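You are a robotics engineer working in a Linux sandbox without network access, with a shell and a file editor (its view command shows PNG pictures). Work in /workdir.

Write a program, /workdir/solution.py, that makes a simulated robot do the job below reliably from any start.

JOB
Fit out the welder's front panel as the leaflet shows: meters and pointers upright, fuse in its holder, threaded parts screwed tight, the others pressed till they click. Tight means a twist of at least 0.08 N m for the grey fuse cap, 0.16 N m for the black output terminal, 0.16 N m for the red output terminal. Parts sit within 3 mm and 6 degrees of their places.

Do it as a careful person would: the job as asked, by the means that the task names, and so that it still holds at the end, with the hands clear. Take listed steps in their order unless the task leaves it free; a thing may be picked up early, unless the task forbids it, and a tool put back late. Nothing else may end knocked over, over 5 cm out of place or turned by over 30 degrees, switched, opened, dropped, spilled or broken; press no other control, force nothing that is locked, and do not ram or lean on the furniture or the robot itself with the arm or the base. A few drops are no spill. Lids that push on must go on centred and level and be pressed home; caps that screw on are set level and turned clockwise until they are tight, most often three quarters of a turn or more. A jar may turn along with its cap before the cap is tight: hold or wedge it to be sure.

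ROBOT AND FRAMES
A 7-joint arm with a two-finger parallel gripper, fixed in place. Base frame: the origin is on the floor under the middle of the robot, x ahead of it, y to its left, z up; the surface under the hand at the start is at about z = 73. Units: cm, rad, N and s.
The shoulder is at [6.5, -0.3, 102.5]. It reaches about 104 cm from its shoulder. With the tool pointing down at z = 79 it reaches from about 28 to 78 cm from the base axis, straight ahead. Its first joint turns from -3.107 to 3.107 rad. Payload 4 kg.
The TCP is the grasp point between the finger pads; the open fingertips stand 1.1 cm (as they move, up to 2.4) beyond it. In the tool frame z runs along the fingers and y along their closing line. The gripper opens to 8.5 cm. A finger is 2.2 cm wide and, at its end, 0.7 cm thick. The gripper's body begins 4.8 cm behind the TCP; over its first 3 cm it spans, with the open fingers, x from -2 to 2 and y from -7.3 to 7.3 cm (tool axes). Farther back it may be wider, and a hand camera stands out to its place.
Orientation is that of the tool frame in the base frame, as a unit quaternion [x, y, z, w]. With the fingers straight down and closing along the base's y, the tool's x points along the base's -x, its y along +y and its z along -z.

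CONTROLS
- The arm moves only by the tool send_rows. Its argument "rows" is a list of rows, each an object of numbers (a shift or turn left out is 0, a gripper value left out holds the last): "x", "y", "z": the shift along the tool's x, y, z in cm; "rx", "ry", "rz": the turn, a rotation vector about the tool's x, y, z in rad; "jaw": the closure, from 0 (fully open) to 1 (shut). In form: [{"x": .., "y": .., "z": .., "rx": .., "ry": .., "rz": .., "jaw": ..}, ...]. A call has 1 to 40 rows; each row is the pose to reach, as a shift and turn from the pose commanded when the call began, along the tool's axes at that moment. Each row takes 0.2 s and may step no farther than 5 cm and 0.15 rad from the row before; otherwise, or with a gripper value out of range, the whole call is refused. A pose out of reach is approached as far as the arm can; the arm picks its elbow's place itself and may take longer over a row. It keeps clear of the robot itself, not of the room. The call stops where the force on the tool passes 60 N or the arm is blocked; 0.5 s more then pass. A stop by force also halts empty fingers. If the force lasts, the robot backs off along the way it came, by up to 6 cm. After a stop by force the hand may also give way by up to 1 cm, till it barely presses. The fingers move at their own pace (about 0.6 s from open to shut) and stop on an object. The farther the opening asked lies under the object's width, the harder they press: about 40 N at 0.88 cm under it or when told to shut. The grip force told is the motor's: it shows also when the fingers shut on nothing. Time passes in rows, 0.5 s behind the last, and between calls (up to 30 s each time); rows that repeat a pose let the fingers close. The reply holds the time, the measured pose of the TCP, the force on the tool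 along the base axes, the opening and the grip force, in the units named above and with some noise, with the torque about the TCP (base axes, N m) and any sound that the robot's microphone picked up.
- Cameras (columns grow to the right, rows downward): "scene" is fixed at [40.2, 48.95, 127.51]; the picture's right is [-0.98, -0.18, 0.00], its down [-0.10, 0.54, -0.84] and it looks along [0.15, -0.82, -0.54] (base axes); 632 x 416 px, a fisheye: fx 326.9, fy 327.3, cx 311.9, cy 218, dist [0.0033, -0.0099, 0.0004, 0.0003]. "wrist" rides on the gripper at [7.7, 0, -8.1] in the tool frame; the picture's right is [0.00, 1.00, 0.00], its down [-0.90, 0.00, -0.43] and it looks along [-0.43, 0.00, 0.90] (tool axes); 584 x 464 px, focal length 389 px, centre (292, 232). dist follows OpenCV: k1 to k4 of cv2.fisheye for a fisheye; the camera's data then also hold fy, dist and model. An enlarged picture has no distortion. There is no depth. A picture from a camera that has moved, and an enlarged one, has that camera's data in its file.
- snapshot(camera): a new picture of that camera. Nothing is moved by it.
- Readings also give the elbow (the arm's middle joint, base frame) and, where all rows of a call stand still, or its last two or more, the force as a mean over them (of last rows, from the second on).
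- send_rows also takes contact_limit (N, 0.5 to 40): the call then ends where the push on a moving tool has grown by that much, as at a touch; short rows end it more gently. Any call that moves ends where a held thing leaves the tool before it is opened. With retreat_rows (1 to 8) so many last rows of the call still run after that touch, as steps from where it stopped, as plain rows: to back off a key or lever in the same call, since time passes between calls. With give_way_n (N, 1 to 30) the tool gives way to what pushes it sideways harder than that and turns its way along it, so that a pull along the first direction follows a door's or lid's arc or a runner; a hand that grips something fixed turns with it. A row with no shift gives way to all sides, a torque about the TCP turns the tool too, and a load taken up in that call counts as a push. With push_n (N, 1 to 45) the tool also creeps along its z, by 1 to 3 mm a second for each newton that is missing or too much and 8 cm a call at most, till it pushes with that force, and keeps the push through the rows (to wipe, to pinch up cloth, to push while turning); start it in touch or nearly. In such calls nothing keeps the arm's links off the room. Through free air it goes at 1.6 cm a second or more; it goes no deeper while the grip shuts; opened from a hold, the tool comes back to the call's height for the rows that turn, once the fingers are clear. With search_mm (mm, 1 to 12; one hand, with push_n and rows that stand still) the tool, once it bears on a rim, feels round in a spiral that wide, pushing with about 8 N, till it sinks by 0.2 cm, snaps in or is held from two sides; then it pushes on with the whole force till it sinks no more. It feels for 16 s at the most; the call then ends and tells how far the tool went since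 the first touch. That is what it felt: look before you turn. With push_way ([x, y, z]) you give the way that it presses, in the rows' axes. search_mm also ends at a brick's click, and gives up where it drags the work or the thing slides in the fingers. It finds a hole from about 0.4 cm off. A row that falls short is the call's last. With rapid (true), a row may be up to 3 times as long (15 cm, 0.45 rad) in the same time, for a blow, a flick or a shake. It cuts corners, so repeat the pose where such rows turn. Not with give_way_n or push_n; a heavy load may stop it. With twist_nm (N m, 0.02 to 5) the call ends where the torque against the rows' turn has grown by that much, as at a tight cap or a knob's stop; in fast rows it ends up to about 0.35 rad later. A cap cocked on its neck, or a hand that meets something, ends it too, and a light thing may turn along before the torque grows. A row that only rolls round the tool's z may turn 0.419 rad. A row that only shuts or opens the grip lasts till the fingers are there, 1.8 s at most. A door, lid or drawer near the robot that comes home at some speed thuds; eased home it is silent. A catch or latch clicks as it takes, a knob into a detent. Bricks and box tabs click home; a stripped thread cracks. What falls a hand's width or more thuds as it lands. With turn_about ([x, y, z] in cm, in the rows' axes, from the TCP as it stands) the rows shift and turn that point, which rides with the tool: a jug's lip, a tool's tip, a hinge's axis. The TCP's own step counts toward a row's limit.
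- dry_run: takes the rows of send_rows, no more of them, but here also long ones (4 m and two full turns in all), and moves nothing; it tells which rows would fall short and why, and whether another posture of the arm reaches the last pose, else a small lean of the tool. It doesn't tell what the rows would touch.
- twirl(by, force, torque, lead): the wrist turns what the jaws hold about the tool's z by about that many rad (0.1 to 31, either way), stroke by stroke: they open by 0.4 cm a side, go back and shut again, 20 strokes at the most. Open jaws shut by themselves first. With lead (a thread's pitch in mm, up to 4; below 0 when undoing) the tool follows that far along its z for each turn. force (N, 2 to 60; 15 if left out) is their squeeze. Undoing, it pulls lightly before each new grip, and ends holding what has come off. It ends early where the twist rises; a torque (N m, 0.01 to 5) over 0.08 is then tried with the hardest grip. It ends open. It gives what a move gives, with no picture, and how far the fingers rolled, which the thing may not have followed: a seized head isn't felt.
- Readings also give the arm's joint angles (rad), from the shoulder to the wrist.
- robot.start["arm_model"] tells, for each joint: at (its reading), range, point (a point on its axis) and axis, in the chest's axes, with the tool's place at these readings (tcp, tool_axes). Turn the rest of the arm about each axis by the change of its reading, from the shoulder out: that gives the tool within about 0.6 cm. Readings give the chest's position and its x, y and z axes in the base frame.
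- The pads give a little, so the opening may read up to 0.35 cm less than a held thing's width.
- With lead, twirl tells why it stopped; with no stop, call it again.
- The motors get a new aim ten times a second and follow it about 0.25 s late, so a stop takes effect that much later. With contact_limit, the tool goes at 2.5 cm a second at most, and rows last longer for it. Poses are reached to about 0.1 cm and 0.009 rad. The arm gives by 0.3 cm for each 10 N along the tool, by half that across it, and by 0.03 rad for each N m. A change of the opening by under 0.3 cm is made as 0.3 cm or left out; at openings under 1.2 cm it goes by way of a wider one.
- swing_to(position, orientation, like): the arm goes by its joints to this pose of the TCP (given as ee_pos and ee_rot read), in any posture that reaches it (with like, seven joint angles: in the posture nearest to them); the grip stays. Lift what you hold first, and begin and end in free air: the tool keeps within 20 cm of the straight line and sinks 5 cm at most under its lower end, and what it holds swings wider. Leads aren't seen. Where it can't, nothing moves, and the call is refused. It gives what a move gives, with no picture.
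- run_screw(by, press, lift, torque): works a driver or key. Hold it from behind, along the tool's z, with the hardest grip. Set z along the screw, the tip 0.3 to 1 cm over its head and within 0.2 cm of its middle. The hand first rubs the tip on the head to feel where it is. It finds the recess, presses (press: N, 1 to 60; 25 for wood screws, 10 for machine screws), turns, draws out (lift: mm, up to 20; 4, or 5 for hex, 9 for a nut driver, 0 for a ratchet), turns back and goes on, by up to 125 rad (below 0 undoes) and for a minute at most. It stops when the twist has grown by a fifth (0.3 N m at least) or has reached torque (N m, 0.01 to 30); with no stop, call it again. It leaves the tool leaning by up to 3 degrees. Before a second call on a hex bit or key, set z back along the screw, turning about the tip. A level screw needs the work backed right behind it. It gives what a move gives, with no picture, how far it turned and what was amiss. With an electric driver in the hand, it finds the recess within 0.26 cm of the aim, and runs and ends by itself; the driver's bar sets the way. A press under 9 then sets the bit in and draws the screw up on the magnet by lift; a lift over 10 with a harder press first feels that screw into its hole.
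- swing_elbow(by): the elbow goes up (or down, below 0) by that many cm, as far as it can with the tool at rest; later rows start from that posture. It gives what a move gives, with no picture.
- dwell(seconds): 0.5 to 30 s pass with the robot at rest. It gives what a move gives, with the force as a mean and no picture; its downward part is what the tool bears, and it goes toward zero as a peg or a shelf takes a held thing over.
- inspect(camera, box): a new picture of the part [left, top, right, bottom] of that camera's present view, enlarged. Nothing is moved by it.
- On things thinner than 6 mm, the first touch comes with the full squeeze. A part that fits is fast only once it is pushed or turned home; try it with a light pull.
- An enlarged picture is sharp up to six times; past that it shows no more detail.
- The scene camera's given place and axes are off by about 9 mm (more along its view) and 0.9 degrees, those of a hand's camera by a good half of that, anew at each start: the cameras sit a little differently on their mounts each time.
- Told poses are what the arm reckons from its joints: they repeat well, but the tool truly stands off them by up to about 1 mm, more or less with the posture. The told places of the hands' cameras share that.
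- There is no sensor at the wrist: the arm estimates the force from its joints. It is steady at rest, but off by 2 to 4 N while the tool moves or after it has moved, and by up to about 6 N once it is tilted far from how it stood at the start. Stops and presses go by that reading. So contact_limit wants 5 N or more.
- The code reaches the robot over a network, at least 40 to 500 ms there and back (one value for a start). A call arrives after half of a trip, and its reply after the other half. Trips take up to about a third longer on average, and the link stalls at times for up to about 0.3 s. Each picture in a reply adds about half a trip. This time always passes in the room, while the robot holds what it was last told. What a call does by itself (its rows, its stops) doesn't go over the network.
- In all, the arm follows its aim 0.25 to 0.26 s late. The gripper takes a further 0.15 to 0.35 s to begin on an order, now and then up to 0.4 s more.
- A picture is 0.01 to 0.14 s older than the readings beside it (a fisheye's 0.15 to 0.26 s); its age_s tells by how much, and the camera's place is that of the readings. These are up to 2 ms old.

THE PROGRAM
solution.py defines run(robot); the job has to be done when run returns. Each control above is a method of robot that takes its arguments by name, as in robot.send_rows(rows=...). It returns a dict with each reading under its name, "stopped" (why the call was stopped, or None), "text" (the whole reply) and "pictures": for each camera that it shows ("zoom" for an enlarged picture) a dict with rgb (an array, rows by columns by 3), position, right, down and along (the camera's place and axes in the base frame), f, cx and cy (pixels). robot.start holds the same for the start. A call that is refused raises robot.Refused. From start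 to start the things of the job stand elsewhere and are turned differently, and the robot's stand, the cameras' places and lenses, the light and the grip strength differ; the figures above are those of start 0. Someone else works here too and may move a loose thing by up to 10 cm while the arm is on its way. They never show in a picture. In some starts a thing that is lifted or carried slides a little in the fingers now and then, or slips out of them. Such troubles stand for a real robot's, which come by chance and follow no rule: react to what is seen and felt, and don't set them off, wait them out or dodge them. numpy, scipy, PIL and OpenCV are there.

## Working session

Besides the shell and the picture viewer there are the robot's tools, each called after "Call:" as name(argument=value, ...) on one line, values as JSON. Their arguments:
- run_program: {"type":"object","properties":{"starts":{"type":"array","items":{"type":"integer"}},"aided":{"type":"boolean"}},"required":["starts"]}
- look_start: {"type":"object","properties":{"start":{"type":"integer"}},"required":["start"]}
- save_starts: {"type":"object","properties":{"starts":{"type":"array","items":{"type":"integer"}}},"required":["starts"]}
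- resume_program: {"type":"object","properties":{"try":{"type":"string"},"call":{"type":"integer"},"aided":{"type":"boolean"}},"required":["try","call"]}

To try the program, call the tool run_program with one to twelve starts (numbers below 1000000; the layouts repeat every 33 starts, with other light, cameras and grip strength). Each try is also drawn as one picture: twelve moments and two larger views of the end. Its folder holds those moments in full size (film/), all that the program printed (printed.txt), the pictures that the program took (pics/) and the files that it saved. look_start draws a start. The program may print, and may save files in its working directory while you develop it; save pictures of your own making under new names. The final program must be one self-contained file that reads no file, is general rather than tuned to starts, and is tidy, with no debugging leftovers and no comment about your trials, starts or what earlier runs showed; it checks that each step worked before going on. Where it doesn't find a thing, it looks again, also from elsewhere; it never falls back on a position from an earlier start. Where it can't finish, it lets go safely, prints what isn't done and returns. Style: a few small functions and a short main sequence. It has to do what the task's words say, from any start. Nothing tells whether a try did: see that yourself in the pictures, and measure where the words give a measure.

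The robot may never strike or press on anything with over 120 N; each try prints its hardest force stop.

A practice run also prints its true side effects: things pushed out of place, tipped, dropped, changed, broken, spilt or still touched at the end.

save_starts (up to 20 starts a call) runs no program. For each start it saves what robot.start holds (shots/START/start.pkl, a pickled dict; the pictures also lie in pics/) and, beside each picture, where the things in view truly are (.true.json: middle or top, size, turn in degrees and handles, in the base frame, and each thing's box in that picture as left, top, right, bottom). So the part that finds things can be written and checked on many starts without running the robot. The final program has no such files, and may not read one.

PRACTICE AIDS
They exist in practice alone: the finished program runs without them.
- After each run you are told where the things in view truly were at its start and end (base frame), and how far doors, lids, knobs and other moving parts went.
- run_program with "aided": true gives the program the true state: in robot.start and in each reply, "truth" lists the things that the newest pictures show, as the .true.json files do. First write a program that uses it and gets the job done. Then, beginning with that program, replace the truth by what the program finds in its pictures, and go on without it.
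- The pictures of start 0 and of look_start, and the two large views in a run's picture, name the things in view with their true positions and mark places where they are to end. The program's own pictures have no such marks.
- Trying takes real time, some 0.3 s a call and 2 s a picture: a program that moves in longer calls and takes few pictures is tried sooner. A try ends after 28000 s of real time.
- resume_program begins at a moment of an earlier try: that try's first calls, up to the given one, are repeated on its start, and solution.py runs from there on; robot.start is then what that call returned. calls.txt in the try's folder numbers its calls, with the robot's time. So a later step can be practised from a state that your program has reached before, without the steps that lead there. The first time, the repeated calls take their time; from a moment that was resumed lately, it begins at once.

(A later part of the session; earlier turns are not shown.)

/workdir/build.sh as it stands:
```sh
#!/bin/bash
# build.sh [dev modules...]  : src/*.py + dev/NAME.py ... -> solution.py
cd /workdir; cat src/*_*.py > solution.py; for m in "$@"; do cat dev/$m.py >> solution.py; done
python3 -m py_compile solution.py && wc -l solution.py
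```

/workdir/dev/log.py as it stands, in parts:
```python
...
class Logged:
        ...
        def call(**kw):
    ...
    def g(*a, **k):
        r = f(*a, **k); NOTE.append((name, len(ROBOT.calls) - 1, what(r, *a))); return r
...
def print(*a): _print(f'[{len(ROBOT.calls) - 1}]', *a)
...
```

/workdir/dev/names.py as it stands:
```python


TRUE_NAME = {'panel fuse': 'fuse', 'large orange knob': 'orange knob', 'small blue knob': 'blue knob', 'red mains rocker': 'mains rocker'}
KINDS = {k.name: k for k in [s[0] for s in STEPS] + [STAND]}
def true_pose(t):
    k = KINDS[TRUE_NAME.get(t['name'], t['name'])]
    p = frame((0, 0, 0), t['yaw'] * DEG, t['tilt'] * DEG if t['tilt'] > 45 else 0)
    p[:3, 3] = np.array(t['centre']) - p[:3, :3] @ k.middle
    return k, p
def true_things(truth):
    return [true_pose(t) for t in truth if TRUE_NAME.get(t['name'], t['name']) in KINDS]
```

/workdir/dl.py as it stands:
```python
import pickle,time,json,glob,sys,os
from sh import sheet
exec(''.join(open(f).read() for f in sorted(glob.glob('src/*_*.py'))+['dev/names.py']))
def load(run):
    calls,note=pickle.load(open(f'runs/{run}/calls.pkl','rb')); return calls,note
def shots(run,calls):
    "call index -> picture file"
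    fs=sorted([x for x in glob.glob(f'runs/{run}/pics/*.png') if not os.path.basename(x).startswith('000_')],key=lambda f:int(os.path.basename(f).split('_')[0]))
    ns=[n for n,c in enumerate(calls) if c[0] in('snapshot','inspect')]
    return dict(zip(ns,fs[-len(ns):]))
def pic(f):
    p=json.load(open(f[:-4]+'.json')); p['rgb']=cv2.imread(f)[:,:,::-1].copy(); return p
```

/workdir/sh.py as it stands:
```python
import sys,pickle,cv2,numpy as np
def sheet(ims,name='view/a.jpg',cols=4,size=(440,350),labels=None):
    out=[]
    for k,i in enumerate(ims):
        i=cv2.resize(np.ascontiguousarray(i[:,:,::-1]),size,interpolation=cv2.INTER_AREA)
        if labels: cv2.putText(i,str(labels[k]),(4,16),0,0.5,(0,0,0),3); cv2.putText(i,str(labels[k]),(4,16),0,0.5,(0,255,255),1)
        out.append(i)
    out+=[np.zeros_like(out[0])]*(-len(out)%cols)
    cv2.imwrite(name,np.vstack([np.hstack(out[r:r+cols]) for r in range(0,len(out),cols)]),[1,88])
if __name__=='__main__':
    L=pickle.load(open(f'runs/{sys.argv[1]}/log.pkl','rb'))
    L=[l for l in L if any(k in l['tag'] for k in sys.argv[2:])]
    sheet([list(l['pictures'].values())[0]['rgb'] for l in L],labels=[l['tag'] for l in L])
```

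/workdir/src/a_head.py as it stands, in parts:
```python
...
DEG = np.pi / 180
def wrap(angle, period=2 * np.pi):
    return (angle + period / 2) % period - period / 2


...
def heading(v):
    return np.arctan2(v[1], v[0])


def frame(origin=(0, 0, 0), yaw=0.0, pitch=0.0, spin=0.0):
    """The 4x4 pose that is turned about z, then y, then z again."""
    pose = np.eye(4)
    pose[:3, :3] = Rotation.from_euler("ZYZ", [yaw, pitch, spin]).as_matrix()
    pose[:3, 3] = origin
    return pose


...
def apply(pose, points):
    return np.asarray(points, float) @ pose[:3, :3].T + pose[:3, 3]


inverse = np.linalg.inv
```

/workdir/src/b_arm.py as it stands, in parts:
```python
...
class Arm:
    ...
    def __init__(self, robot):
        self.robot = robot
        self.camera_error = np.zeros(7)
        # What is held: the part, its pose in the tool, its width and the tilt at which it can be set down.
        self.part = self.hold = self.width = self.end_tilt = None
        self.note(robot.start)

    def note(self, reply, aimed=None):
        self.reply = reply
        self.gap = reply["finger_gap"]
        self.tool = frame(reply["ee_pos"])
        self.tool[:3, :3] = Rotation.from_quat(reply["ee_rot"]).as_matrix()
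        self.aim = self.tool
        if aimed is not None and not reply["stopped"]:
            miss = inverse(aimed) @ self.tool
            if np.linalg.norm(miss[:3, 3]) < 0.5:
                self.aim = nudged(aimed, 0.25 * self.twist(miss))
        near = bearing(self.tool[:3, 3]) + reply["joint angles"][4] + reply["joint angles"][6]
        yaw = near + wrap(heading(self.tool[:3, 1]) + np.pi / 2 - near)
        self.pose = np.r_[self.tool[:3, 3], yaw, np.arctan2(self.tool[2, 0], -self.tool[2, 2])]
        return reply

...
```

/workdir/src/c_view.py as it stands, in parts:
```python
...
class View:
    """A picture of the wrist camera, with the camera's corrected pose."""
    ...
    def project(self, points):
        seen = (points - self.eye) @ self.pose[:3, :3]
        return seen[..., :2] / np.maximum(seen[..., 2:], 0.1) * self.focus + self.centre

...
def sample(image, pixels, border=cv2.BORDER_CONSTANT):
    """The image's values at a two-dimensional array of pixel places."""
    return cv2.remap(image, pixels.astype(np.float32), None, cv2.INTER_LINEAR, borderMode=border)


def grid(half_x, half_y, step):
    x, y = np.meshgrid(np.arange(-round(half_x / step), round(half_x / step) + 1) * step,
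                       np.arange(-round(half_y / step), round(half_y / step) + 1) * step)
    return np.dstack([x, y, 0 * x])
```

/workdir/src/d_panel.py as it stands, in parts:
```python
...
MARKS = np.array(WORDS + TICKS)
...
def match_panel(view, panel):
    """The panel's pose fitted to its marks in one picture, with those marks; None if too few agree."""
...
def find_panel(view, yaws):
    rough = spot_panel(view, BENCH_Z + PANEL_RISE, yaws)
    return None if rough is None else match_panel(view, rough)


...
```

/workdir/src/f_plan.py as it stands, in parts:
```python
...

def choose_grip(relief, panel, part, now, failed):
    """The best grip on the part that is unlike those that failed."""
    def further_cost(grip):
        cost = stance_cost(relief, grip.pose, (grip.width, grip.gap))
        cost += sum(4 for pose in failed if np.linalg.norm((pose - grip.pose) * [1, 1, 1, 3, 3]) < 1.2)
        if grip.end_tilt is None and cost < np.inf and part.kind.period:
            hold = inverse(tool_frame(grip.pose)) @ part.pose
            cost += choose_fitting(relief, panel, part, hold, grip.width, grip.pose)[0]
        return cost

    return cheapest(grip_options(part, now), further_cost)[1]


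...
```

Call:
run_program(starts=[0,7], aided=true)

```text
start 0: the program ran to its end; ended at 523 s after 182 calls; force stops 0; side effects: panel green is still touched; picture: runs/012_start0/film.png
truly, at the start (base frame, cm): panel fuse middle [31.5, 3.6, 74.9], turned -153.0 degrees; square ammeter middle [50.1, 43.7, 74.5], turned -155.0 degrees; round voltmeter middle [50.9, -6.0, 74.5], turned -25.0 degrees; green pilot light middle [33.4, -11.6, 74.1], turned 49.0 degrees; yellow pilot light middle [46.1, 30.1, 74.1], turned 85.0 degrees; red pilot light middle [32.0, 37.9, 74.1], turned 169.0 degrees; large orange knob middle [40.5, -14.2, 74.0], turned 166.0 degrees; small blue knob middle [34.3, -2.7, 74.0], turned 161.0 degrees; small blue knob middle [40.1, -6.9, 74.0], turned 20.0 degrees; red mains rocker middle [43.4, 52.6, 74.5], turned -163.0 degrees; remote receptacle middle [50.7, 27.7, 74.3], turned 118.0 degrees; grey fuse cap middle [49.6, -13.1, 74.3], turned 118.0 degrees; black output terminal middle [60.1, 53.0, 74.6], turned -54.0 degrees; red output terminal middle [32.5, 15.0, 74.6], turned 35.0 degrees; fuse stand middle [37.0, 32.5, 73.8], turned -90.0 degrees
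truly, at the end (base frame, cm): square ammeter middle [59.7, 17.1, 76.7], turned -89.0 degrees; round voltmeter middle [59.7, 7.9, 76.7], turned -90.0 degrees; green pilot light middle [30.4, -7.0, 135.9], turned -177.0 degrees; yellow pilot light middle [46.1, 30.1, 74.1], turned 85.0 degrees; red pilot light middle [32.0, 37.9, 74.1], turned 169.0 degrees; large orange knob middle [40.5, -14.2, 74.0], turned 166.0 degrees; small blue knob middle [34.3, -2.7, 74.0], turned 161.0 degrees; small blue knob middle [40.1, -6.9, 74.0], turned 20.0 degrees; red mains rocker middle [43.4, 52.6, 74.5], turned -163.0 degrees; remote receptacle middle [50.7, 27.7, 74.3], turned 118.0 degrees; grey fuse cap middle [44.1, 12.5, 78.3], turned 107.0 degrees; black output terminal middle [39.4, 17.5, 77.0], turned 32.0 degrees; red output terminal middle [39.4, 7.5, 77.0], turned 91.0 degrees
[154] green pilot light: there is no free spot for it
[169] green pilot light: it does not stay in view
[176] green pilot light: there is no room for the fingers
[177] green pilot light: there is no room for the fingers
[178] green pilot light: there is no room for the fingers
[179] green pilot light: there is no room for the fingers
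[180] green pilot light: there is no room for the fingers
[181] green pilot light: there is no room for the fingers
[182] not done: ['green pilot light', 'yellow pilot light', 'red pilot light', 'remote receptacle', 'mains rocker', 'blue knob', 'orange knob', 'blue knob']
[182] real 259 cpu 17

start 7: the program ran to its end; ended at 170 s after 92 calls; force stops 0; side effects: none; picture: runs/012_start7/film.png
truly, at the start (base frame, cm): panel fuse middle [51.9, 19.2, 73.5], turned 50.0 degrees; square ammeter middle [61.9, 19.3, 74.5], turned -99.0 degrees; round voltmeter middle [50.2, -25.7, 74.5], turned -7.0 degrees; green pilot light middle [41.2, -19.6, 74.1], turned 97.0 degrees; yellow pilot light middle [70.8, 25.6, 74.1], turned -169.0 degrees; red pilot light middle [43.7, 29.2, 74.1], turned -164.0 degrees; large orange knob middle [35.7, -2.2, 74.0], turned 175.0 degrees; small blue knob middle [46.0, -19.7, 74.0], turned -77.0 degrees; small blue knob middle [36.4, -12.5, 74.0], turned 137.0 degrees; red mains rocker middle [73.3, 32.2, 74.5], turned 98.0 degrees; remote receptacle middle [37.1, 17.3, 74.3], turned -52.0 degrees; grey fuse cap middle [46.8, -13.5, 74.3], turned -135.0 degrees; black output terminal middle [80.1, 33.6, 74.6], turned -51.0 degrees; red output terminal middle [61.9, -16.1, 74.6], turned -51.0 degrees; panel leaflet middle [85.4, -2.7, 86.3], turned -91.0 degrees
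truly, at the end (base frame, cm): panel fuse middle [51.8, 19.0, 73.5], turned -138.0 degrees; square ammeter middle [61.9, 19.3, 74.5], turned -99.0 degrees; round voltmeter middle [50.2, -25.7, 74.5], turned -7.0 degrees; green pilot light middle [41.2, -19.6, 74.1], turned 97.0 degrees; yellow pilot light middle [70.8, 25.6, 74.1], turned -169.0 degrees; red pilot light middle [43.7, 29.2, 74.1], turned -164.0 degrees; large orange knob middle [35.7, -2.2, 74.0], turned 175.0 degrees; small blue knob middle [46.0, -19.7, 74.0], turned -77.0 degrees; small blue knob middle [36.4, -12.5, 74.0], turned 137.0 degrees; red mains rocker middle [73.3, 32.2, 74.5], turned 98.0 degrees; remote receptacle middle [37.1, 17.3, 74.3], turned -52.0 degrees; grey fuse cap middle [46.8, -13.5, 74.3], turned -135.0 degrees; black output terminal middle [80.1, 33.6, 74.6], turned -51.0 degrees; red output terminal middle [61.9, -16.1, 74.6], turned -51.0 degrees; fuse stand middle [49.0, 23.6, 73.8], turned -115.0 degrees; panel leaflet middle [85.4, -2.7, 86.3], turned -91.0 degrees
[39] fuse: the jaws did not close on it
[46] fuse: the jaws did not close on it
[53] fuse: the jaws did not close on it
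[60] fuse: the jaws did not close on it
[67] fuse: the jaws did not close on it
[76] fuse: the jaws did not close on it
[83] fuse: the jaws did not close on it
[90] fuse: the jaws did not close on it
[92] not done: ['fuse', 'grey fuse cap', 'black output terminal', 'red output terminal', 'square ammeter', 'round voltmeter', 'green pilot light', 'yellow pilot light', 'red pilot light', 'remote receptacle', 'mains rocker', 'blue knob', 'orange knob', 'blue knob']
[92] real 64 cpu 7
```

```bash
cd /workdir && cat > tr.py <<'E'
"trace: tr.py run first last"
from dl import *
run=sys.argv[1]; calls,note=load(run); a=int(sys.argv[2]); b=int(sys.argv[3])
for i,c in enumerate(calls):
    if not a<=i<=b: continue
    n,kw,r,tag=c; part=tag.split('|')[0]
    tr=[t for t in r.get('truth',[]) if TRUE_NAME.get(t['name'],t['name'])==part]
    if 'ee_pos' in r and tr and len(tr)>1: tr.sort(key=lambda t:np.linalg.norm(np.array(t['centre'])-r['ee_pos']))
    tr=f"T{tr[0]['centre']} {tr[0]['yaw']:.0f} {tr[0]['tilt']}" if tr else ''
    s=''
    if 'ee_pos' in r:
        R=Rotation.from_quat(r['ee_rot']).as_matrix(); yaw=wrap(heading(R[:,1])+np.pi/2)/DEG; tilt=np.arctan2(R[2,0],-R[2,2])/DEG
        ex=[l[:70] for l in r['text'].split('\n') if any(k in l for k in('heard','stopped','touch','rolled','short'))]
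        s=f"t{r['time_s']:.0f} {np.round(r['ee_pos'],2).tolist()} y{yaw:.0f} t{tilt:.0f} g{r['finger_gap']:.2f} Fz{r['wrist_force'][2]:.0f} {' '.join(ex)}"
        if len(sys.argv)>4: s+=' q'+str(np.round(r['joint angles'],1).tolist())
    print(i,n[:5],tag.replace(part,part[:7]),s,tr,r.get('refused',''))
    for m in note:
        if m[1]==i and m[0]=='choose_grip' and m[2][2]: g=m[2][2]; print('   grip',g['pose'][:3].round(2),(g['pose'][3:]/DEG).round(),round(g['width'],2),g['end_tilt'] and round(g['end_tilt']/DEG))
E
python3 tr.py 012_start0 33 156; python3 tr.py 012_start7 33 40
```

```text
33 dwell |survey t52 [49.82, 13.05, 98.61] y115 t15 g8.52 Fz0   
34 snaps |look<survey   
   grip [31.95  3.83 78.1 ] [27.  0.] 1.0 None
35 send_ fuse|travel<aim_at<take t58 [31.98, 3.84, 86.06] y27 t0 g8.52 Fz2  T[31.5, 3.6, 74.9] -153 0 
36 snaps fuse|look<aim_at<take  T[31.5, 3.6, 74.9] -153 0 
   grip [31.95  3.83 78.1 ] [27.  0.] 1.0 None
37 send_ fuse|take t60 [31.94, 3.84, 83.04] y27 t0 g2.64 Fz2  T[31.5, 3.6, 74.9] -153 0 
38 send_ fuse|take t62 [31.89, 3.84, 78.08] y27 t-0 g2.64 Fz2  T[31.5, 3.6, 74.9] -153 0 
39 send_ fuse|set_gap<take t64 [31.9, 3.84, 78.1] y27 t0 g1.00 Fz3  T[31.5, 3.6, 74.9] -153 1 
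40 send_ fuse|lift<take t65 [31.93, 3.83, 85.37] y27 t0 g1.00 Fz-0  T[31.5, 3.6, 82.1] -153 1 
41 send_ fuse|travel<line_up<insert t67 [44.82, 12.89, 85.28] y30 t0 g1.00 Fz2  T[44.4, 12.6, 82.1] -149 1 
42 snaps fuse|look<line_up<insert  T[44.4, 12.6, 82.1] -149 1 
43 send_ fuse|travel<line_up<insert t68 [44.77, 12.84, 85.28] y29 t0 g1.00 Fz2  T[44.4, 12.6, 82.1] -150 1 
44 send_ fuse|insert t69 [44.8, 12.78, 83.22] y29 t0 g1.00 Fz2  T[44.4, 12.5, 80.0] -150 1 
45 send_ fuse|press<insert t76 [44.43, 12.76, 80.53] y29 t0 g1.00 Fz2 the tool went since the first touch: [-0.37, -0.02, -2.39] stopped in row 2: it sank and bears again, or is held from two sides;  T[44.1, 12.5, 77.3] -150 1 
46 send_ fuse|set_gap<check_hold<insert t77 [44.46, 12.78, 80.53] y29 t0 g1.00 Fz2  T[44.1, 12.5, 77.3] -150 1 
47 send_ fuse|set_gap<let_go t78 [44.46, 12.78, 80.53] y29 t0 g1.80 Fz1  T[44.1, 12.5, 77.3] -150 0 
48 send_ fuse|let_go t79 [44.45, 12.82, 88.54] y29 t0 g1.80 Fz0  T[44.1, 12.5, 77.3] -150 0 
49 snaps fuse|look  T[44.1, 12.5, 77.3] -150 0 
   grip [ 49.6 -13.1  76.4] [43.  0.] 2.5 None
50 send_ grey fu|travel<aim_at<take t83 [49.62, -13.05, 84.33] y43 t-0 g8.48 Fz-1  T[49.6, -13.1, 74.3] 118 0 
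51 snaps grey fu|look<aim_at<take  T[49.6, -13.1, 74.3] 118 0 
   grip [ 49.6 -13.1  76.4] [43.  0.] 2.5 None
52 send_ grey fu|take t85 [49.66, -13.11, 81.38] y43 t0 g4.12 Fz0  T[49.6, -13.1, 74.3] 118 0 
53 send_ grey fu|take t88 [49.64, -13.13, 76.37] y43 t0 g4.12 Fz1  T[49.6, -13.1, 74.3] 118 0 
54 send_ grey fu|set_gap<take t89 [49.66, -13.15, 76.37] y43 t-0 g2.48 Fz1  T[49.6, -13.1, 74.3] 119 0 
55 send_ grey fu|lift<take t91 [49.68, -13.16, 83.6] y43 t0 g2.48 Fz-1  T[49.7, -13.1, 81.5] 119 0 
56 send_ grey fu|travel<line_up<insert t93 [44.36, 12.6, 83.54] y30 t-0 g2.48 Fz0  T[44.4, 12.6, 81.5] 106 0 
57 snaps grey fu|look<line_up<insert  T[44.4, 12.6, 81.5] 106 0 
58 send_ grey fu|travel<line_up<insert t94 [44.35, 12.59, 83.5] y29 t-0 g2.48 Fz0  T[44.4, 12.6, 81.4] 105 0 
59 send_ grey fu|insert t95 [44.34, 12.59, 82.8] y29 t-0 g2.48 Fz2  T[44.3, 12.6, 80.7] 105 0 
60 send_ grey fu|press<insert t106 [44.02, 12.49, 80.8] y29 t0 g2.48 Fz2 the tool went since the first touch: [-0.3, -0.05, -0.38] stopped in row 2: it sank and bears again, or is held from two sides;  T[44.1, 12.5, 78.7] 104 0 
61 send_ grey fu|set_gap<check_hold<insert t107 [44.02, 12.49, 80.8] y29 t0 g2.48 Fz2  T[44.1, 12.5, 78.7] 104 0 
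62 send_ grey fu|set_gap<screw_tight t108 [44.02, 12.5, 80.8] y29 t0 g3.36 Fz2  T[44.1, 12.5, 78.7] 104 0 
63 send_ grey fu|screw_tight t109 [44.05, 12.5, 80.92] y29 t-0 g3.36 Fz2  T[44.1, 12.5, 78.7] 104 0 
64 twirl grey fu|screw_tight t167 [44.12, 12.55, 80.47] y-96 t0 g3.76 Fz2 fingers rolled: 12.322 stopped: the twist at the wrist rose to the torque asked for T[44.1, 12.5, 78.3] 107 0 
65 send_ grey fu|set_gap<let_go t168 [44.12, 12.54, 80.47] y-96 t0 g3.76 Fz2  T[44.1, 12.5, 78.3] 107 0 
66 send_ grey fu|let_go t169 [44.13, 12.45, 88.5] y-96 t0 g3.76 Fz0  T[44.1, 12.5, 78.3] 107 0 
67 snaps grey fu|look  T[44.1, 12.5, 78.3] 107 0 
   grip [59.7  53.18 76.71] [-24.  20.] 3.8 20
68 send_ black o|travel<aim_at<take t173 [57.33, 54.24, 84.17] y-24 t20 g8.48 Fz1  T[60.1, 53.0, 74.6] -54 0 
69 snaps black o|look<aim_at<take  T[60.1, 53.0, 74.6] -54 0 
   grip [59.7  53.18 76.71] [-24.  20.] 3.8 20
70 send_ black o|take t175 [58.22, 53.8, 81.4] y-24 t20 g5.40 Fz1  T[60.1, 53.0, 74.6] -54 0 
71 send_ black o|take t177 [59.77, 53.13, 76.66] y-24 t20 g5.40 Fz3  T[60.1, 53.0, 74.6] -54 0 
72 send_ black o|set_gap<take t179 [59.77, 53.17, 76.67] y-24 t20 g3.76 Fz1  T[60.1, 53.0, 74.6] -54 0 
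73 send_ black o|lift<take t180 [59.78, 53.1, 83.83] y-24 t20 g3.76 Fz1  T[60.1, 52.9, 81.7] -54 0 
74 send_ black o|travel<set_down t183 [55.47, 34.9, 80.67] y35 t20 g3.76 Fz-0  T[55.8, 35.1, 78.6] 6 0 
75 snaps black o|look<set_down  T[55.8, 35.0, 78.6] 6 0 
76 send_ black o|travel<set_down t184 [55.5, 34.81, 80.66] y35 t20 g3.76 Fz0  T[55.8, 35.0, 78.6] 6 0 
77 send_ black o|set_down t185 [55.56, 34.86, 77.94] y35 t20 g3.76 Fz1  T[55.9, 35.0, 75.9] 6 0 
78 send_ black o|set_down t187 [55.5, 34.91, 76.72] y35 t20 g3.76 Fz5  T[55.8, 35.1, 74.6] 6 0 
79 send_ black o|set_gap<let_go<set_down t188 [55.5, 34.91, 76.58] y35 t20 g5.32 Fz3  T[55.8, 35.1, 74.6] 5 0 
80 send_ black o|let_go<set_down t189 [53.23, 33.3, 84.12] y35 t20 g5.32 Fz0  T[55.8, 35.1, 74.6] 5 0 
   grip [55.77 35.09 77.04] [35.  0.] 3.8 None
81 send_ black o|travel<aim_at<take t191 [55.79, 35.13, 85.02] y35 t-0 g8.52 Fz1  T[55.8, 35.1, 74.6] 5 0 
82 snaps black o|look<aim_at<take  T[55.8, 35.1, 74.6] 5 0 
   grip [55.8  35.1  77.13] [35.  0.] 3.8 None
83 send_ black o|take t193 [55.79, 35.04, 82.08] y35 t-0 g5.44 Fz1  T[55.8, 35.1, 74.6] 5 0 
84 send_ black o|take t196 [55.79, 35.05, 77.09] y35 t-0 g5.44 Fz2  T[55.8, 35.1, 74.6] 5 0 
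85 send_ black o|set_gap<take t197 [55.78, 35.04, 77.1] y35 t-0 g3.76 Fz2  T[55.8, 35.0, 74.6] 5 0 
86 send_ black o|lift<take t199 [55.79, 35.08, 84.27] y35 t-0 g3.76 Fz0  T[55.8, 35.1, 81.8] 5 0 
87 send_ black o|travel<line_up<insert t201 [39.6, 17.49, 84.37] y60 t0 g3.76 Fz-0  T[39.6, 17.5, 81.9] 30 0 
88 snaps black o|look<line_up<insert  T[39.6, 17.5, 81.9] 30 0 
89 send_ black o|travel<line_up<insert t202 [39.63, 17.52, 84.33] y60 t-0 g3.76 Fz-1  T[39.6, 17.5, 81.8] 30 0 
90 send_ black o|insert t204 [39.66, 17.57, 81.35] y60 t0 g3.76 Fz2  T[39.7, 17.6, 78.9] 30 0 
91 send_ black o|press<insert t210 [39.38, 17.47, 80.09] y60 t0 g3.76 Fz2 the tool went since the first touch: [-0.29, -0.1, -0.97] stopped in row 2: it sank and bears again, or is held from two sides;  T[39.4, 17.5, 77.6] 30 0 
92 send_ black o|set_gap<check_hold<insert t211 [39.38, 17.47, 80.09] y60 t0 g3.76 Fz1  T[39.4, 17.5, 77.6] 30 0 
93 send_ black o|set_gap<screw_tight t212 [39.38, 17.47, 80.09] y60 t0 g4.64 Fz1  T[39.4, 17.5, 77.6] 30 0 
94 send_ black o|screw_tight t213 [39.38, 17.47, 80.2] y60 t0 g4.64 Fz0  T[39.4, 17.5, 77.6] 30 0 
95 twirl black o|screw_tight t279 [39.44, 17.51, 79.74] y170 t-0 g5.52 Fz2 fingers rolled: 16.93 T[39.4, 17.5, 77.1] 138 0 
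96 twirl black o|screw_tight t305 [39.41, 17.54, 79.69] y-61 t-0 g5.60 Fz1 fingers rolled: 1.658 stopped: the twist at the wrist rose to the torque asked for T[39.4, 17.5, 77.0] 32 0 
97 send_ black o|set_gap<let_go t306 [39.41, 17.54, 79.69] y-61 t-0 g5.60 Fz1  T[39.4, 17.5, 77.0] 32 0 
98 send_ black o|let_go t307 [39.35, 17.54, 87.71] y-61 t-0 g5.60 Fz-0  T[39.4, 17.5, 77.0] 32 0 
99 snaps black o|look  T[39.4, 17.5, 77.0] 32 0 
   grip [32.5  15.   77.13] [-10.   0.] 3.8 None
100 send_ red out|travel<aim_at<take t310 [32.49, 14.92, 85.12] y-10 t-0 g8.48 Fz1  T[32.5, 15.0, 74.6] 35 0 
101 snaps red out|look<aim_at<take  T[32.5, 15.0, 74.6] 35 0 
   grip [32.5  15.   77.13] [-10.   0.] 3.8 None
102 send_ red out|take t312 [32.55, 14.94, 82.15] y-10 t-0 g5.40 Fz2  T[32.5, 15.0, 74.6] 35 0 
103 send_ red out|take t315 [32.54, 14.94, 77.11] y-10 t-0 g5.40 Fz2  T[32.5, 15.0, 74.6] 35 0 
104 send_ red out|set_gap<take t316 [32.53, 14.94, 77.14] y-10 t-0 g3.80 Fz2  T[32.5, 14.9, 74.6] 35 0 
105 send_ red out|lift<take t318 [32.52, 14.94, 84.37] y-10 t-0 g3.80 Fz-1  T[32.4, 14.9, 81.8] 35 0 
106 send_ red out|travel<line_up<insert t320 [39.71, 7.5, 84.35] y45 t-0 g3.80 Fz0  T[39.7, 7.4, 81.8] 90 0 
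107 snaps red out|look<line_up<insert  T[39.7, 7.5, 81.8] 90 0 
108 send_ red out|travel<line_up<insert t321 [39.7, 7.53, 84.38] y45 t-0 g3.80 Fz0  T[39.7, 7.5, 81.8] 90 1 
109 send_ red out|insert t323 [39.59, 7.54, 81.5] y45 t-0 g3.80 Fz1  T[39.5, 7.5, 78.9] 90 0 
110 send_ red out|press<insert t330 [39.44, 7.57, 80.19] y45 t0 g3.80 Fz2 the tool went since the first touch: [-0.21, -0.01, -0.95] stopped in row 2: it sank and bears again, or is held from two sides;  T[39.4, 7.5, 77.6] 90 0 
111 send_ red out|set_gap<check_hold<insert t331 [39.44, 7.57, 80.19] y45 t0 g3.80 Fz2  T[39.4, 7.5, 77.6] 90 0 
112 send_ red out|set_gap<screw_tight t332 [39.43, 7.56, 80.18] y45 t0 g4.60 Fz1  T[39.4, 7.5, 77.6] 90 0 
113 send_ red out|screw_tight t333 [39.48, 7.56, 80.2] y45 t0 g4.60 Fz1  T[39.4, 7.5, 77.6] 90 0 
114 twirl red out|screw_tight t399 [39.45, 7.48, 79.7] y145 t-0 g5.68 Fz2 fingers rolled: 17.104 T[39.4, 7.5, 77.1] -170 0 
115 twirl red out|screw_tight t425 [39.42, 7.58, 79.71] y-82 t0 g5.68 Fz1 fingers rolled: 1.658 stopped: the twist at the wrist rose to the torque asked for T[39.4, 7.5, 77.0] 91 0 
116 send_ red out|set_gap<let_go t426 [39.42, 7.58, 79.71] y-82 t0 g5.68 Fz1  T[39.4, 7.5, 77.0] 91 0 
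117 send_ red out|let_go t427 [39.43, 7.56, 87.77] y-82 t-0 g5.68 Fz1  T[39.4, 7.5, 77.0] 91 0 
118 snaps red out|look  T[39.4, 7.5, 77.0] 91 0 
   grip [50.1  43.7  77.02] [-65.   0.] 5.6 None
119 send_ square |travel<aim_at<take t430 [49.97, 43.78, 84.91] y-65 t0 g8.52 Fz1  T[50.1, 43.7, 74.5] -155 0 
120 snaps square |look<aim_at<take  T[50.1, 43.7, 74.5] -155 0 
   grip [50.1  43.7  77.02] [-65.   0.] 5.6 None
121 send_ square |take t432 [50.05, 43.66, 82.09] y-65 t-0 g7.24 Fz1  T[50.1, 43.7, 74.5] -155 0 
122 send_ square |take t435 [50.0, 43.62, 76.98] y-65 t-0 g7.24 Fz1  T[50.1, 43.7, 74.5] -155 0 
123 send_ square |set_gap<take t436 [50.01, 43.66, 77.02] y-65 t0 g5.60 Fz1  T[50.0, 43.6, 74.5] -155 0 
124 send_ square |lift<take t438 [49.95, 43.68, 84.19] y-65 t0 g5.60 Fz0  T[49.9, 43.7, 81.7] -155 0 
125 send_ square |travel<line_up<insert t440 [59.95, 17.17, 84.25] y1 t-0 g5.60 Fz-1  T[59.9, 17.1, 81.7] -89 0 
126 snaps square |look<line_up<insert  T[59.9, 17.1, 81.7] -89 0 
127 send_ square |travel<line_up<insert t441 [60.04, 17.19, 84.3] y-0 t-0 g5.60 Fz-0  T[60.0, 17.1, 81.8] -90 0 
128 send_ square |insert t443 [60.04, 17.21, 81.29] y-0 t-0 g5.60 Fz2  T[60.0, 17.2, 78.8] -90 0 
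129 send_ square |press<insert t450 [59.72, 17.12, 79.24] y1 t0 g5.60 Fz0 the tool went since the first touch: [-0.36, -0.09, -1.79] heard: snap stopped in row 2: it sank and bears again, or is held from two sides;  T[59.7, 17.1, 76.7] -89 0 
130 send_ square |set_gap<check_hold<insert t451 [59.73, 17.12, 79.24] y1 t0 g5.60 Fz0  T[59.7, 17.1, 76.7] -89 0 
131 send_ square |set_gap<let_go t452 [59.72, 17.12, 79.24] y1 t0 g6.40 Fz-0  T[59.7, 17.1, 76.7] -89 0 
132 send_ square |let_go t453 [59.72, 17.13, 87.2] y1 t0 g6.40 Fz1  T[59.7, 17.1, 76.7] -89 0 
133 snaps square |look  T[59.7, 17.1, 76.7] -89 0 
   grip [50.9  -6.   77.11] [5. 0.] 5.2 None
134 send_ round v|travel<aim_at<take t456 [50.85, -6.03, 85.12] y5 t0 g8.48 Fz1  T[50.9, -6.0, 74.5] -25 0 
135 snaps round v|look<aim_at<take  T[50.9, -6.0, 74.5] -25 0 
   grip [50.9  -6.   77.11] [5. 0.] 5.2 None
136 send_ round v|take t458 [50.9, -6.01, 82.15] y5 t-0 g6.80 Fz0  T[50.9, -6.0, 74.5] -25 0 
137 send_ round v|take t461 [50.88, -5.99, 77.1] y5 t-0 g6.80 Fz2  T[50.9, -6.0, 74.5] -25 0 
138 send_ round v|set_gap<take t462 [50.88, -5.99, 77.15] y5 t-0 g5.16 Fz2  T[50.9, -6.0, 74.5] -25 0 
139 send_ round v|lift<take t464 [50.95, -6.0, 84.36] y5 t-0 g5.16 Fz-0  T[50.9, -6.0, 81.7] -25 0 
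140 send_ round v|travel<line_up<insert t466 [59.99, 8.01, 84.26] y-60 t-0 g5.16 Fz1  T[60.0, 8.0, 81.6] -90 0 
141 snaps round v|look<line_up<insert  T[60.0, 8.0, 81.6] -90 0 
142 send_ round v|travel<line_up<insert t467 [59.99, 7.99, 84.4] y-60 t-0 g5.16 Fz1  T[60.0, 7.9, 81.8] -90 0 
143 send_ round v|insert t469 [59.91, 7.89, 81.43] y-60 t-0 g5.16 Fz2  T[59.9, 7.9, 78.8] -90 0 
144 send_ round v|press<insert t476 [59.71, 7.94, 79.36] y-60 t-0 g5.16 Fz2 the tool went since the first touch: [-0.25, 0.0, -1.8] heard: snap stopped in row 2: it sank and bears again, or is held from two sides;  T[59.7, 7.9, 76.7] -90 0 
145 send_ round v|set_gap<check_hold<insert t476 [59.71, 7.94, 79.36] y-60 t-0 g5.16 Fz2  T[59.7, 7.9, 76.7] -90 0 
146 send_ round v|set_gap<let_go t478 [59.71, 7.94, 79.36] y-60 t-0 g6.04 Fz2  T[59.7, 7.9, 76.7] -90 0 
147 send_ round v|let_go t479 [59.75, 7.96, 87.3] y-60 t-0 g6.04 Fz1  T[59.7, 7.9, 76.7] -90 0 
148 snaps round v|look  T[59.7, 7.9, 76.7] -90 0 
   grip [ 34.26 -10.61  75.81] [ 49. -24.] 2.2 72
149 send_ green p|travel<aim_at<take t484 [36.42, -8.21, 83.2] y49 t-24 g8.52 Fz0  T[33.4, -11.6, 74.1] 49 96 
150 snaps green p|look<aim_at<take  T[33.4, -11.6, 74.1] 49 96 
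   grip [ 34.26 -10.61  75.81] [ 49. -24.] 2.2 72
151 send_ green p|take t486 [35.59, -9.06, 80.36] y49 t-24 g3.80 Fz2  T[33.4, -11.6, 74.1] 49 96 
152 send_ green p|take t488 [34.26, -10.59, 75.81] y49 t-24 g3.80 Fz4  T[33.4, -11.6, 74.1] 49 96 
153 send_ green p|set_gap<take t490 [34.24, -10.57, 75.82] y49 t-24 g2.20 Fz2  T[33.4, -11.6, 74.1] 30 96 
154 send_ green p|lift<take t491 [34.29, -10.56, 83.05] y49 t-24 g2.20 Fz-1  T[33.4, -11.5, 81.4] 30 96 
155 send_ |lift<recover t493 [34.29, -10.57, 83.1] y49 t-24 g2.20 Fz-2   
   grip [ 34.26 -10.61  75.81] [ 49. -24.] 2.2 72
156 send_ green p|travel<aim_at<take t494 [36.41, -8.16, 83.13] y49 t-24 g2.20 Fz1  T[35.5, -9.1, 81.4] 31 96 
33 dwell |survey t55 [54.19, 2.73, 98.63] y103 t15 g8.53 Fz1   
34 snaps |look<survey   
   grip [53.36 20.94 75.76] [ 50. -36.] 1.0 54
35 send_ fuse|travel<aim_at<take t61 [55.29, 23.2, 79.81] y50 t-36 g8.53 Fz-0  T[51.9, 19.2, 73.5] 50 90 
36 snaps fuse|look<aim_at<take  T[51.9, 19.2, 73.5] 50 90 
   grip [53.36 20.94 75.76] [ 50. -36.] 1.0 54
37 send_ fuse|take t63 [55.29, 23.19, 79.84] y50 t-36 g2.65 Fz0  T[51.9, 19.2, 73.5] 50 90 
38 send_ fuse|take t66 [53.39, 20.89, 75.77] y50 t-36 g2.65 Fz-0  T[51.9, 19.2, 73.5] 50 90 
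39 send_ fuse|set_gap<take t67 [53.37, 20.93, 75.82] y50 t-36 g0.00 Fz-1  T[51.9, 19.2, 73.5] 50 90 
40 send_ |set_gap<let_go<recover t68 [53.37, 20.94, 75.82] y50 t-36 g0.99 Fz-1   
```

```bash
cd /workdir
cat >> dl.py <<'E'
def view_of(run,calls,S,k,err):
    p=pic(S[k]); j=k
    while 'ee_pos' not in calls[j][2]: j-=1
    r=calls[j][2]; T=frame(r['ee_pos']); T[:3,:3]=Rotation.from_quat(r['ee_rot']).as_matrix()
    return View({**p,'tool':T,'gap':r['finger_gap'],'call':k},err)
E
cat > t4.py <<'E'
from dl import *
for run in ('012_start0','012_start7'):
    calls,note=load(run); S=shots(run,calls); (err,panel),n=[m[2] for m in note if m[0]=='calibrate'][0]
    print(run,n,err.round(4),panel[:3,3].round(2),heading(panel[:3,0])/DEG)
    for k in S:
        if 'survey' not in calls[k][3] and 'line_up' not in calls[k][3]: continue
        v=view_of(run,calls,S,k,err); f=find_panel(v,heading(panel[:3,0])+np.array([-2,0,2])*DEG) if 'survey' in calls[k][3] else match_panel(v,panel)
        if f: print(k,calls[k][3][:22],len(f[1]),f[0][:2,3].round(2),round(heading(f[0][:3,0])/DEG,2),'res',(v.project(apply(panel,f[1]))-f[2]).mean(0).round(2),(v.project(apply(panel,f[1]))-f[2]).std(0).round(2),v.eye.round(1))
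        else: print(k,calls[k][3][:22],None)
E
python3 t4.py; cat runs/012_start0/pics/034_wrist.json
```

```text
012_start0 6 [-1.225e-01  1.830e-02 -4.617e-01 -3.600e-03 -3.000e-03 -4.500e-03
 -1.000e-04] [50.76 12.55 77.02] -89.94569234022067
4 |look<first_sight<surv 31 [50.78 12.59] -90.01 res [0.21 0.41] [0.21 0.17] [ 53.5  26.  119.5]
7 |look<survey None
10 |look<survey None
13 |look<survey 12 [50.76 12.55] -90.0 res [-0.03  0.19] [0.26 0.2 ] [ 73.5  19.  116.5]
16 |look<survey None
19 |look<survey None
22 |look<survey 39 [50.75 12.54] -89.94 res [-0.07 -0.12] [0.21 0.17] [ 48.5  11.9 116.5]
25 |look<survey 37 [50.76 12.56] -89.94 res [ 0.06 -0.  ] [0.14 0.16] [ 51.9  -2.1 108.1]
28 |look<survey 39 [50.74 12.56] -89.9 res [ 0.19 -0.03] [0.23 0.14] [ 62.9  16.3 104.6]
31 |look<survey 39 [50.76 12.54] -89.97 res [-0.15  0.04] [0.18 0.15] [ 50.2  12.7 105.5]
34 |look<survey 39 [50.76 12.55] -89.91 res [-0.01  0.06] [0.17 0.14] [ 47.6  17.8 109. ]
42 fuse|look<line_up<inse 34 [50.74 12.54] -89.97 res [ 0.06 -0.54] [0.25 0.21] [51.7 16.9 93.9]
57 grey fuse cap|look<lin 30 [50.74 12.55] -90.04 res [ 0.34 -0.43] [0.6  0.34] [51.3 16.7 92.1]
88 black output terminal| 22 [50.75 12.6 ] -90.01 res [0.36 0.86] [0.24 0.52] [43.6 24.4 92.9]
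107 red output terminal|lo 16 [50.73 12.56] -89.93 res [ 0.68 -0.06] [0.22 0.27] [45.4 13.3 92.9]
126 square ammeter|look<li 16 [50.78 12.57] -89.88 res [0.21 0.3 ] [0.48 0.13] [68.1 17.4 92.8]
141 round voltmeter|look<l 19 [50.74 12.54] -89.85 res [-0.33  0.05] [0.53 0.25] [64.3  1.3 92.9]
012_start7 6 [-2.941e-01 -4.230e-02 -6.990e-02 -2.100e-03 -6.000e-04  6.500e-03
 -1.000e-04] [55.41  2.67 76.94] -89.90678478511876
4 |look<first_sight<surv 32 [55.39  2.67] -89.95 res [ 0.19 -0.22] [0.23 0.24] [ 58.  -14.1 119.1]
7 |look<survey None
10 |look<survey None
13 |look<survey 28 [55.44  2.67] -89.9 res [-0.01  0.09] [0.25 0.18] [ 75.8   3.7 116.2]
16 |look<survey None
19 |look<survey None
22 |look<survey 39 [55.39  2.66] -89.91 res [-0.08 -0.09] [0.17 0.12] [ 49.9   2.5 116.1]
25 |look<survey 37 [55.42  2.64] -89.92 res [ 0.15 -0.03] [0.15 0.19] [ 52.6 -12.1 107.8]
28 |look<survey 39 [55.43  2.69] -89.9 res [0.24 0.01] [0.32 0.16] [ 67.2   3.3 104.2]
31 |look<survey 39 [55.4   2.65] -89.9 res [-0.25 -0.09] [0.18 0.16] [ 54.2   2.7 105.1]
34 |look<survey 39 [55.4   2.69] -89.88 res [-0.01  0.14] [0.15 0.14] [ 52.6   8.1 108.6]cat: runs/012_start0/pics/034_wrist.json: No such file or directory
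```

```bash
cd /workdir && cat > t4.py <<'E'
from dl import *
ims=[]
for run in ('012_start0','012_start7'):
    calls,note=load(run); S=shots(run,calls); (err,panel),n=[m[2] for m in note if m[0]=='calibrate'][0]
    for k in (31,):
        v=view_of(run,calls,S,k,err); G=grid(11,14.5,0.04)[::-1]; im=sample(v.rgb,v.project(apply(panel,G)))
        P=lambda u,v:(int(round((u+11)/.04*16)),int(round((14.5-v)/.04*16)))
        for u,w,d in ((4.6,9.2,4.26),(-4.6,4.4,1.66),(0,4.4,1.66),(4.6,4.4,1.66),(6.4,-6.2,2.06),(5,-11.1,2.36),(-5,-11.1,2.36),(0,-6.4,1.7)): cv2.circle(im,P(u,w),int(d/2/.04*16),(255,255,0),1,cv2.LINE_AA,4)
        for u,w,a,b in MARKS: cv2.rectangle(im,P(u-a,w-b),P(u+a,w+b),(255,0,255),1,cv2.LINE_AA,4)
        ims.append(im)
sheet(ims,cols=2,size=ims[0].shape[1::-1])
E
python3 t4.py
```

```text
(no output)
```

View /workdir/view/a.jpg

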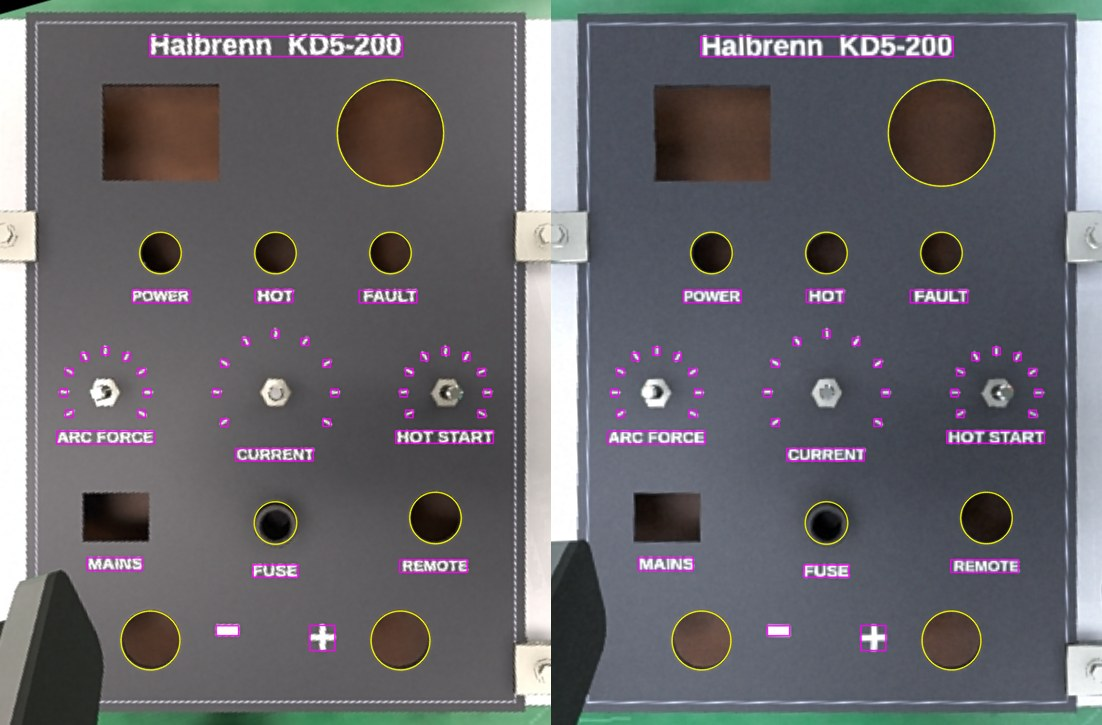

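```bash
cd /workdir && cat > t4.py <<'E'
from dl import *
ims=[]
for run in ('012_start0',):
    calls,note=load(run); S=shots(run,calls); (err,panel),n=[m[2] for m in note if m[0]=='calibrate'][0]
    for k in (22,25,28,31,34):
        v=view_of(run,calls,S,k,np.zeros(7)); rel=inverse(v.picture['tool'])@v.pose
        print(k,rel[:3,3].round(3),Rotation.from_matrix(rel[:3,:3]).as_rotvec().round(4),v.picture['gap'],v.picture['position'],v.picture['right'],calls[k-1][2]['ee_pos'])
        ims.append(cv2.resize(v.rgb[285:345,110:190],None,fx=4,fy=4,interpolation=cv2.INTER_CUBIC))
    for k in (51,101,120,135,57):
        v=view_of(run,calls,S,k,err); name=calls[k][3].split('|')[0]
        kind,p=[(a,b) for a,b in true_things(calls[k][2]['truth']) if a.name==name][0]
        c=v.project(apply(p,kind.middle)); im=cv2.resize(v.rgb,None,fx=2,fy=2,interpolation=cv2.INTER_CUBIC)
        for _,pc in kind.pieces: cv2.polylines(im,[cv2.convexHull(((v.project(apply(p,pc))+.5)*2*16-8).round().astype(np.int32))],True,(255,255,0),1,cv2.LINE_AA,4)
        ims.append(cv2.getRectSubPix(im,(400,300),tuple(c*2)))
sheet(ims,cols=5,size=(320,240))
E
python3 t4.py
```

```text
22 [ 7.87   0.024 -8.075] [-0.3474 -0.3476  1.5426] 8.52 [48.57, 11.82, 116.01] [0.2726, -0.9621, -0.0013] [45.08, 10.87, 105.33]
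25 [ 7.704 -0.201 -8.16 ] [-0.3479 -0.35    1.5419] 8.52 [51.72, -1.97, 107.65] [-0.9952, -0.0976, -0.0029] [50.78, 5.69, 99.5]
28 [ 7.898  0.046 -8.162] [-0.3484 -0.3494  1.5443] 8.52 [62.73, 16.13, 104.13] [0.2695, -0.963, -0.002] [55.13, 14.05, 95.95]
31 [ 7.872  0.056 -8.074] [-0.3473 -0.3484  1.5427] 8.52 [50.22, 12.63, 105.0] [0.2726, -0.9622, -0.0019] [46.72, 11.71, 94.32]
34 [ 7.629  0.188 -8.191] [-0.3496 -0.3476  1.5435] 8.52 [47.73, 17.84, 108.51] [0.9033, 0.429, 0.0028] [49.82, 13.05, 98.61]
```

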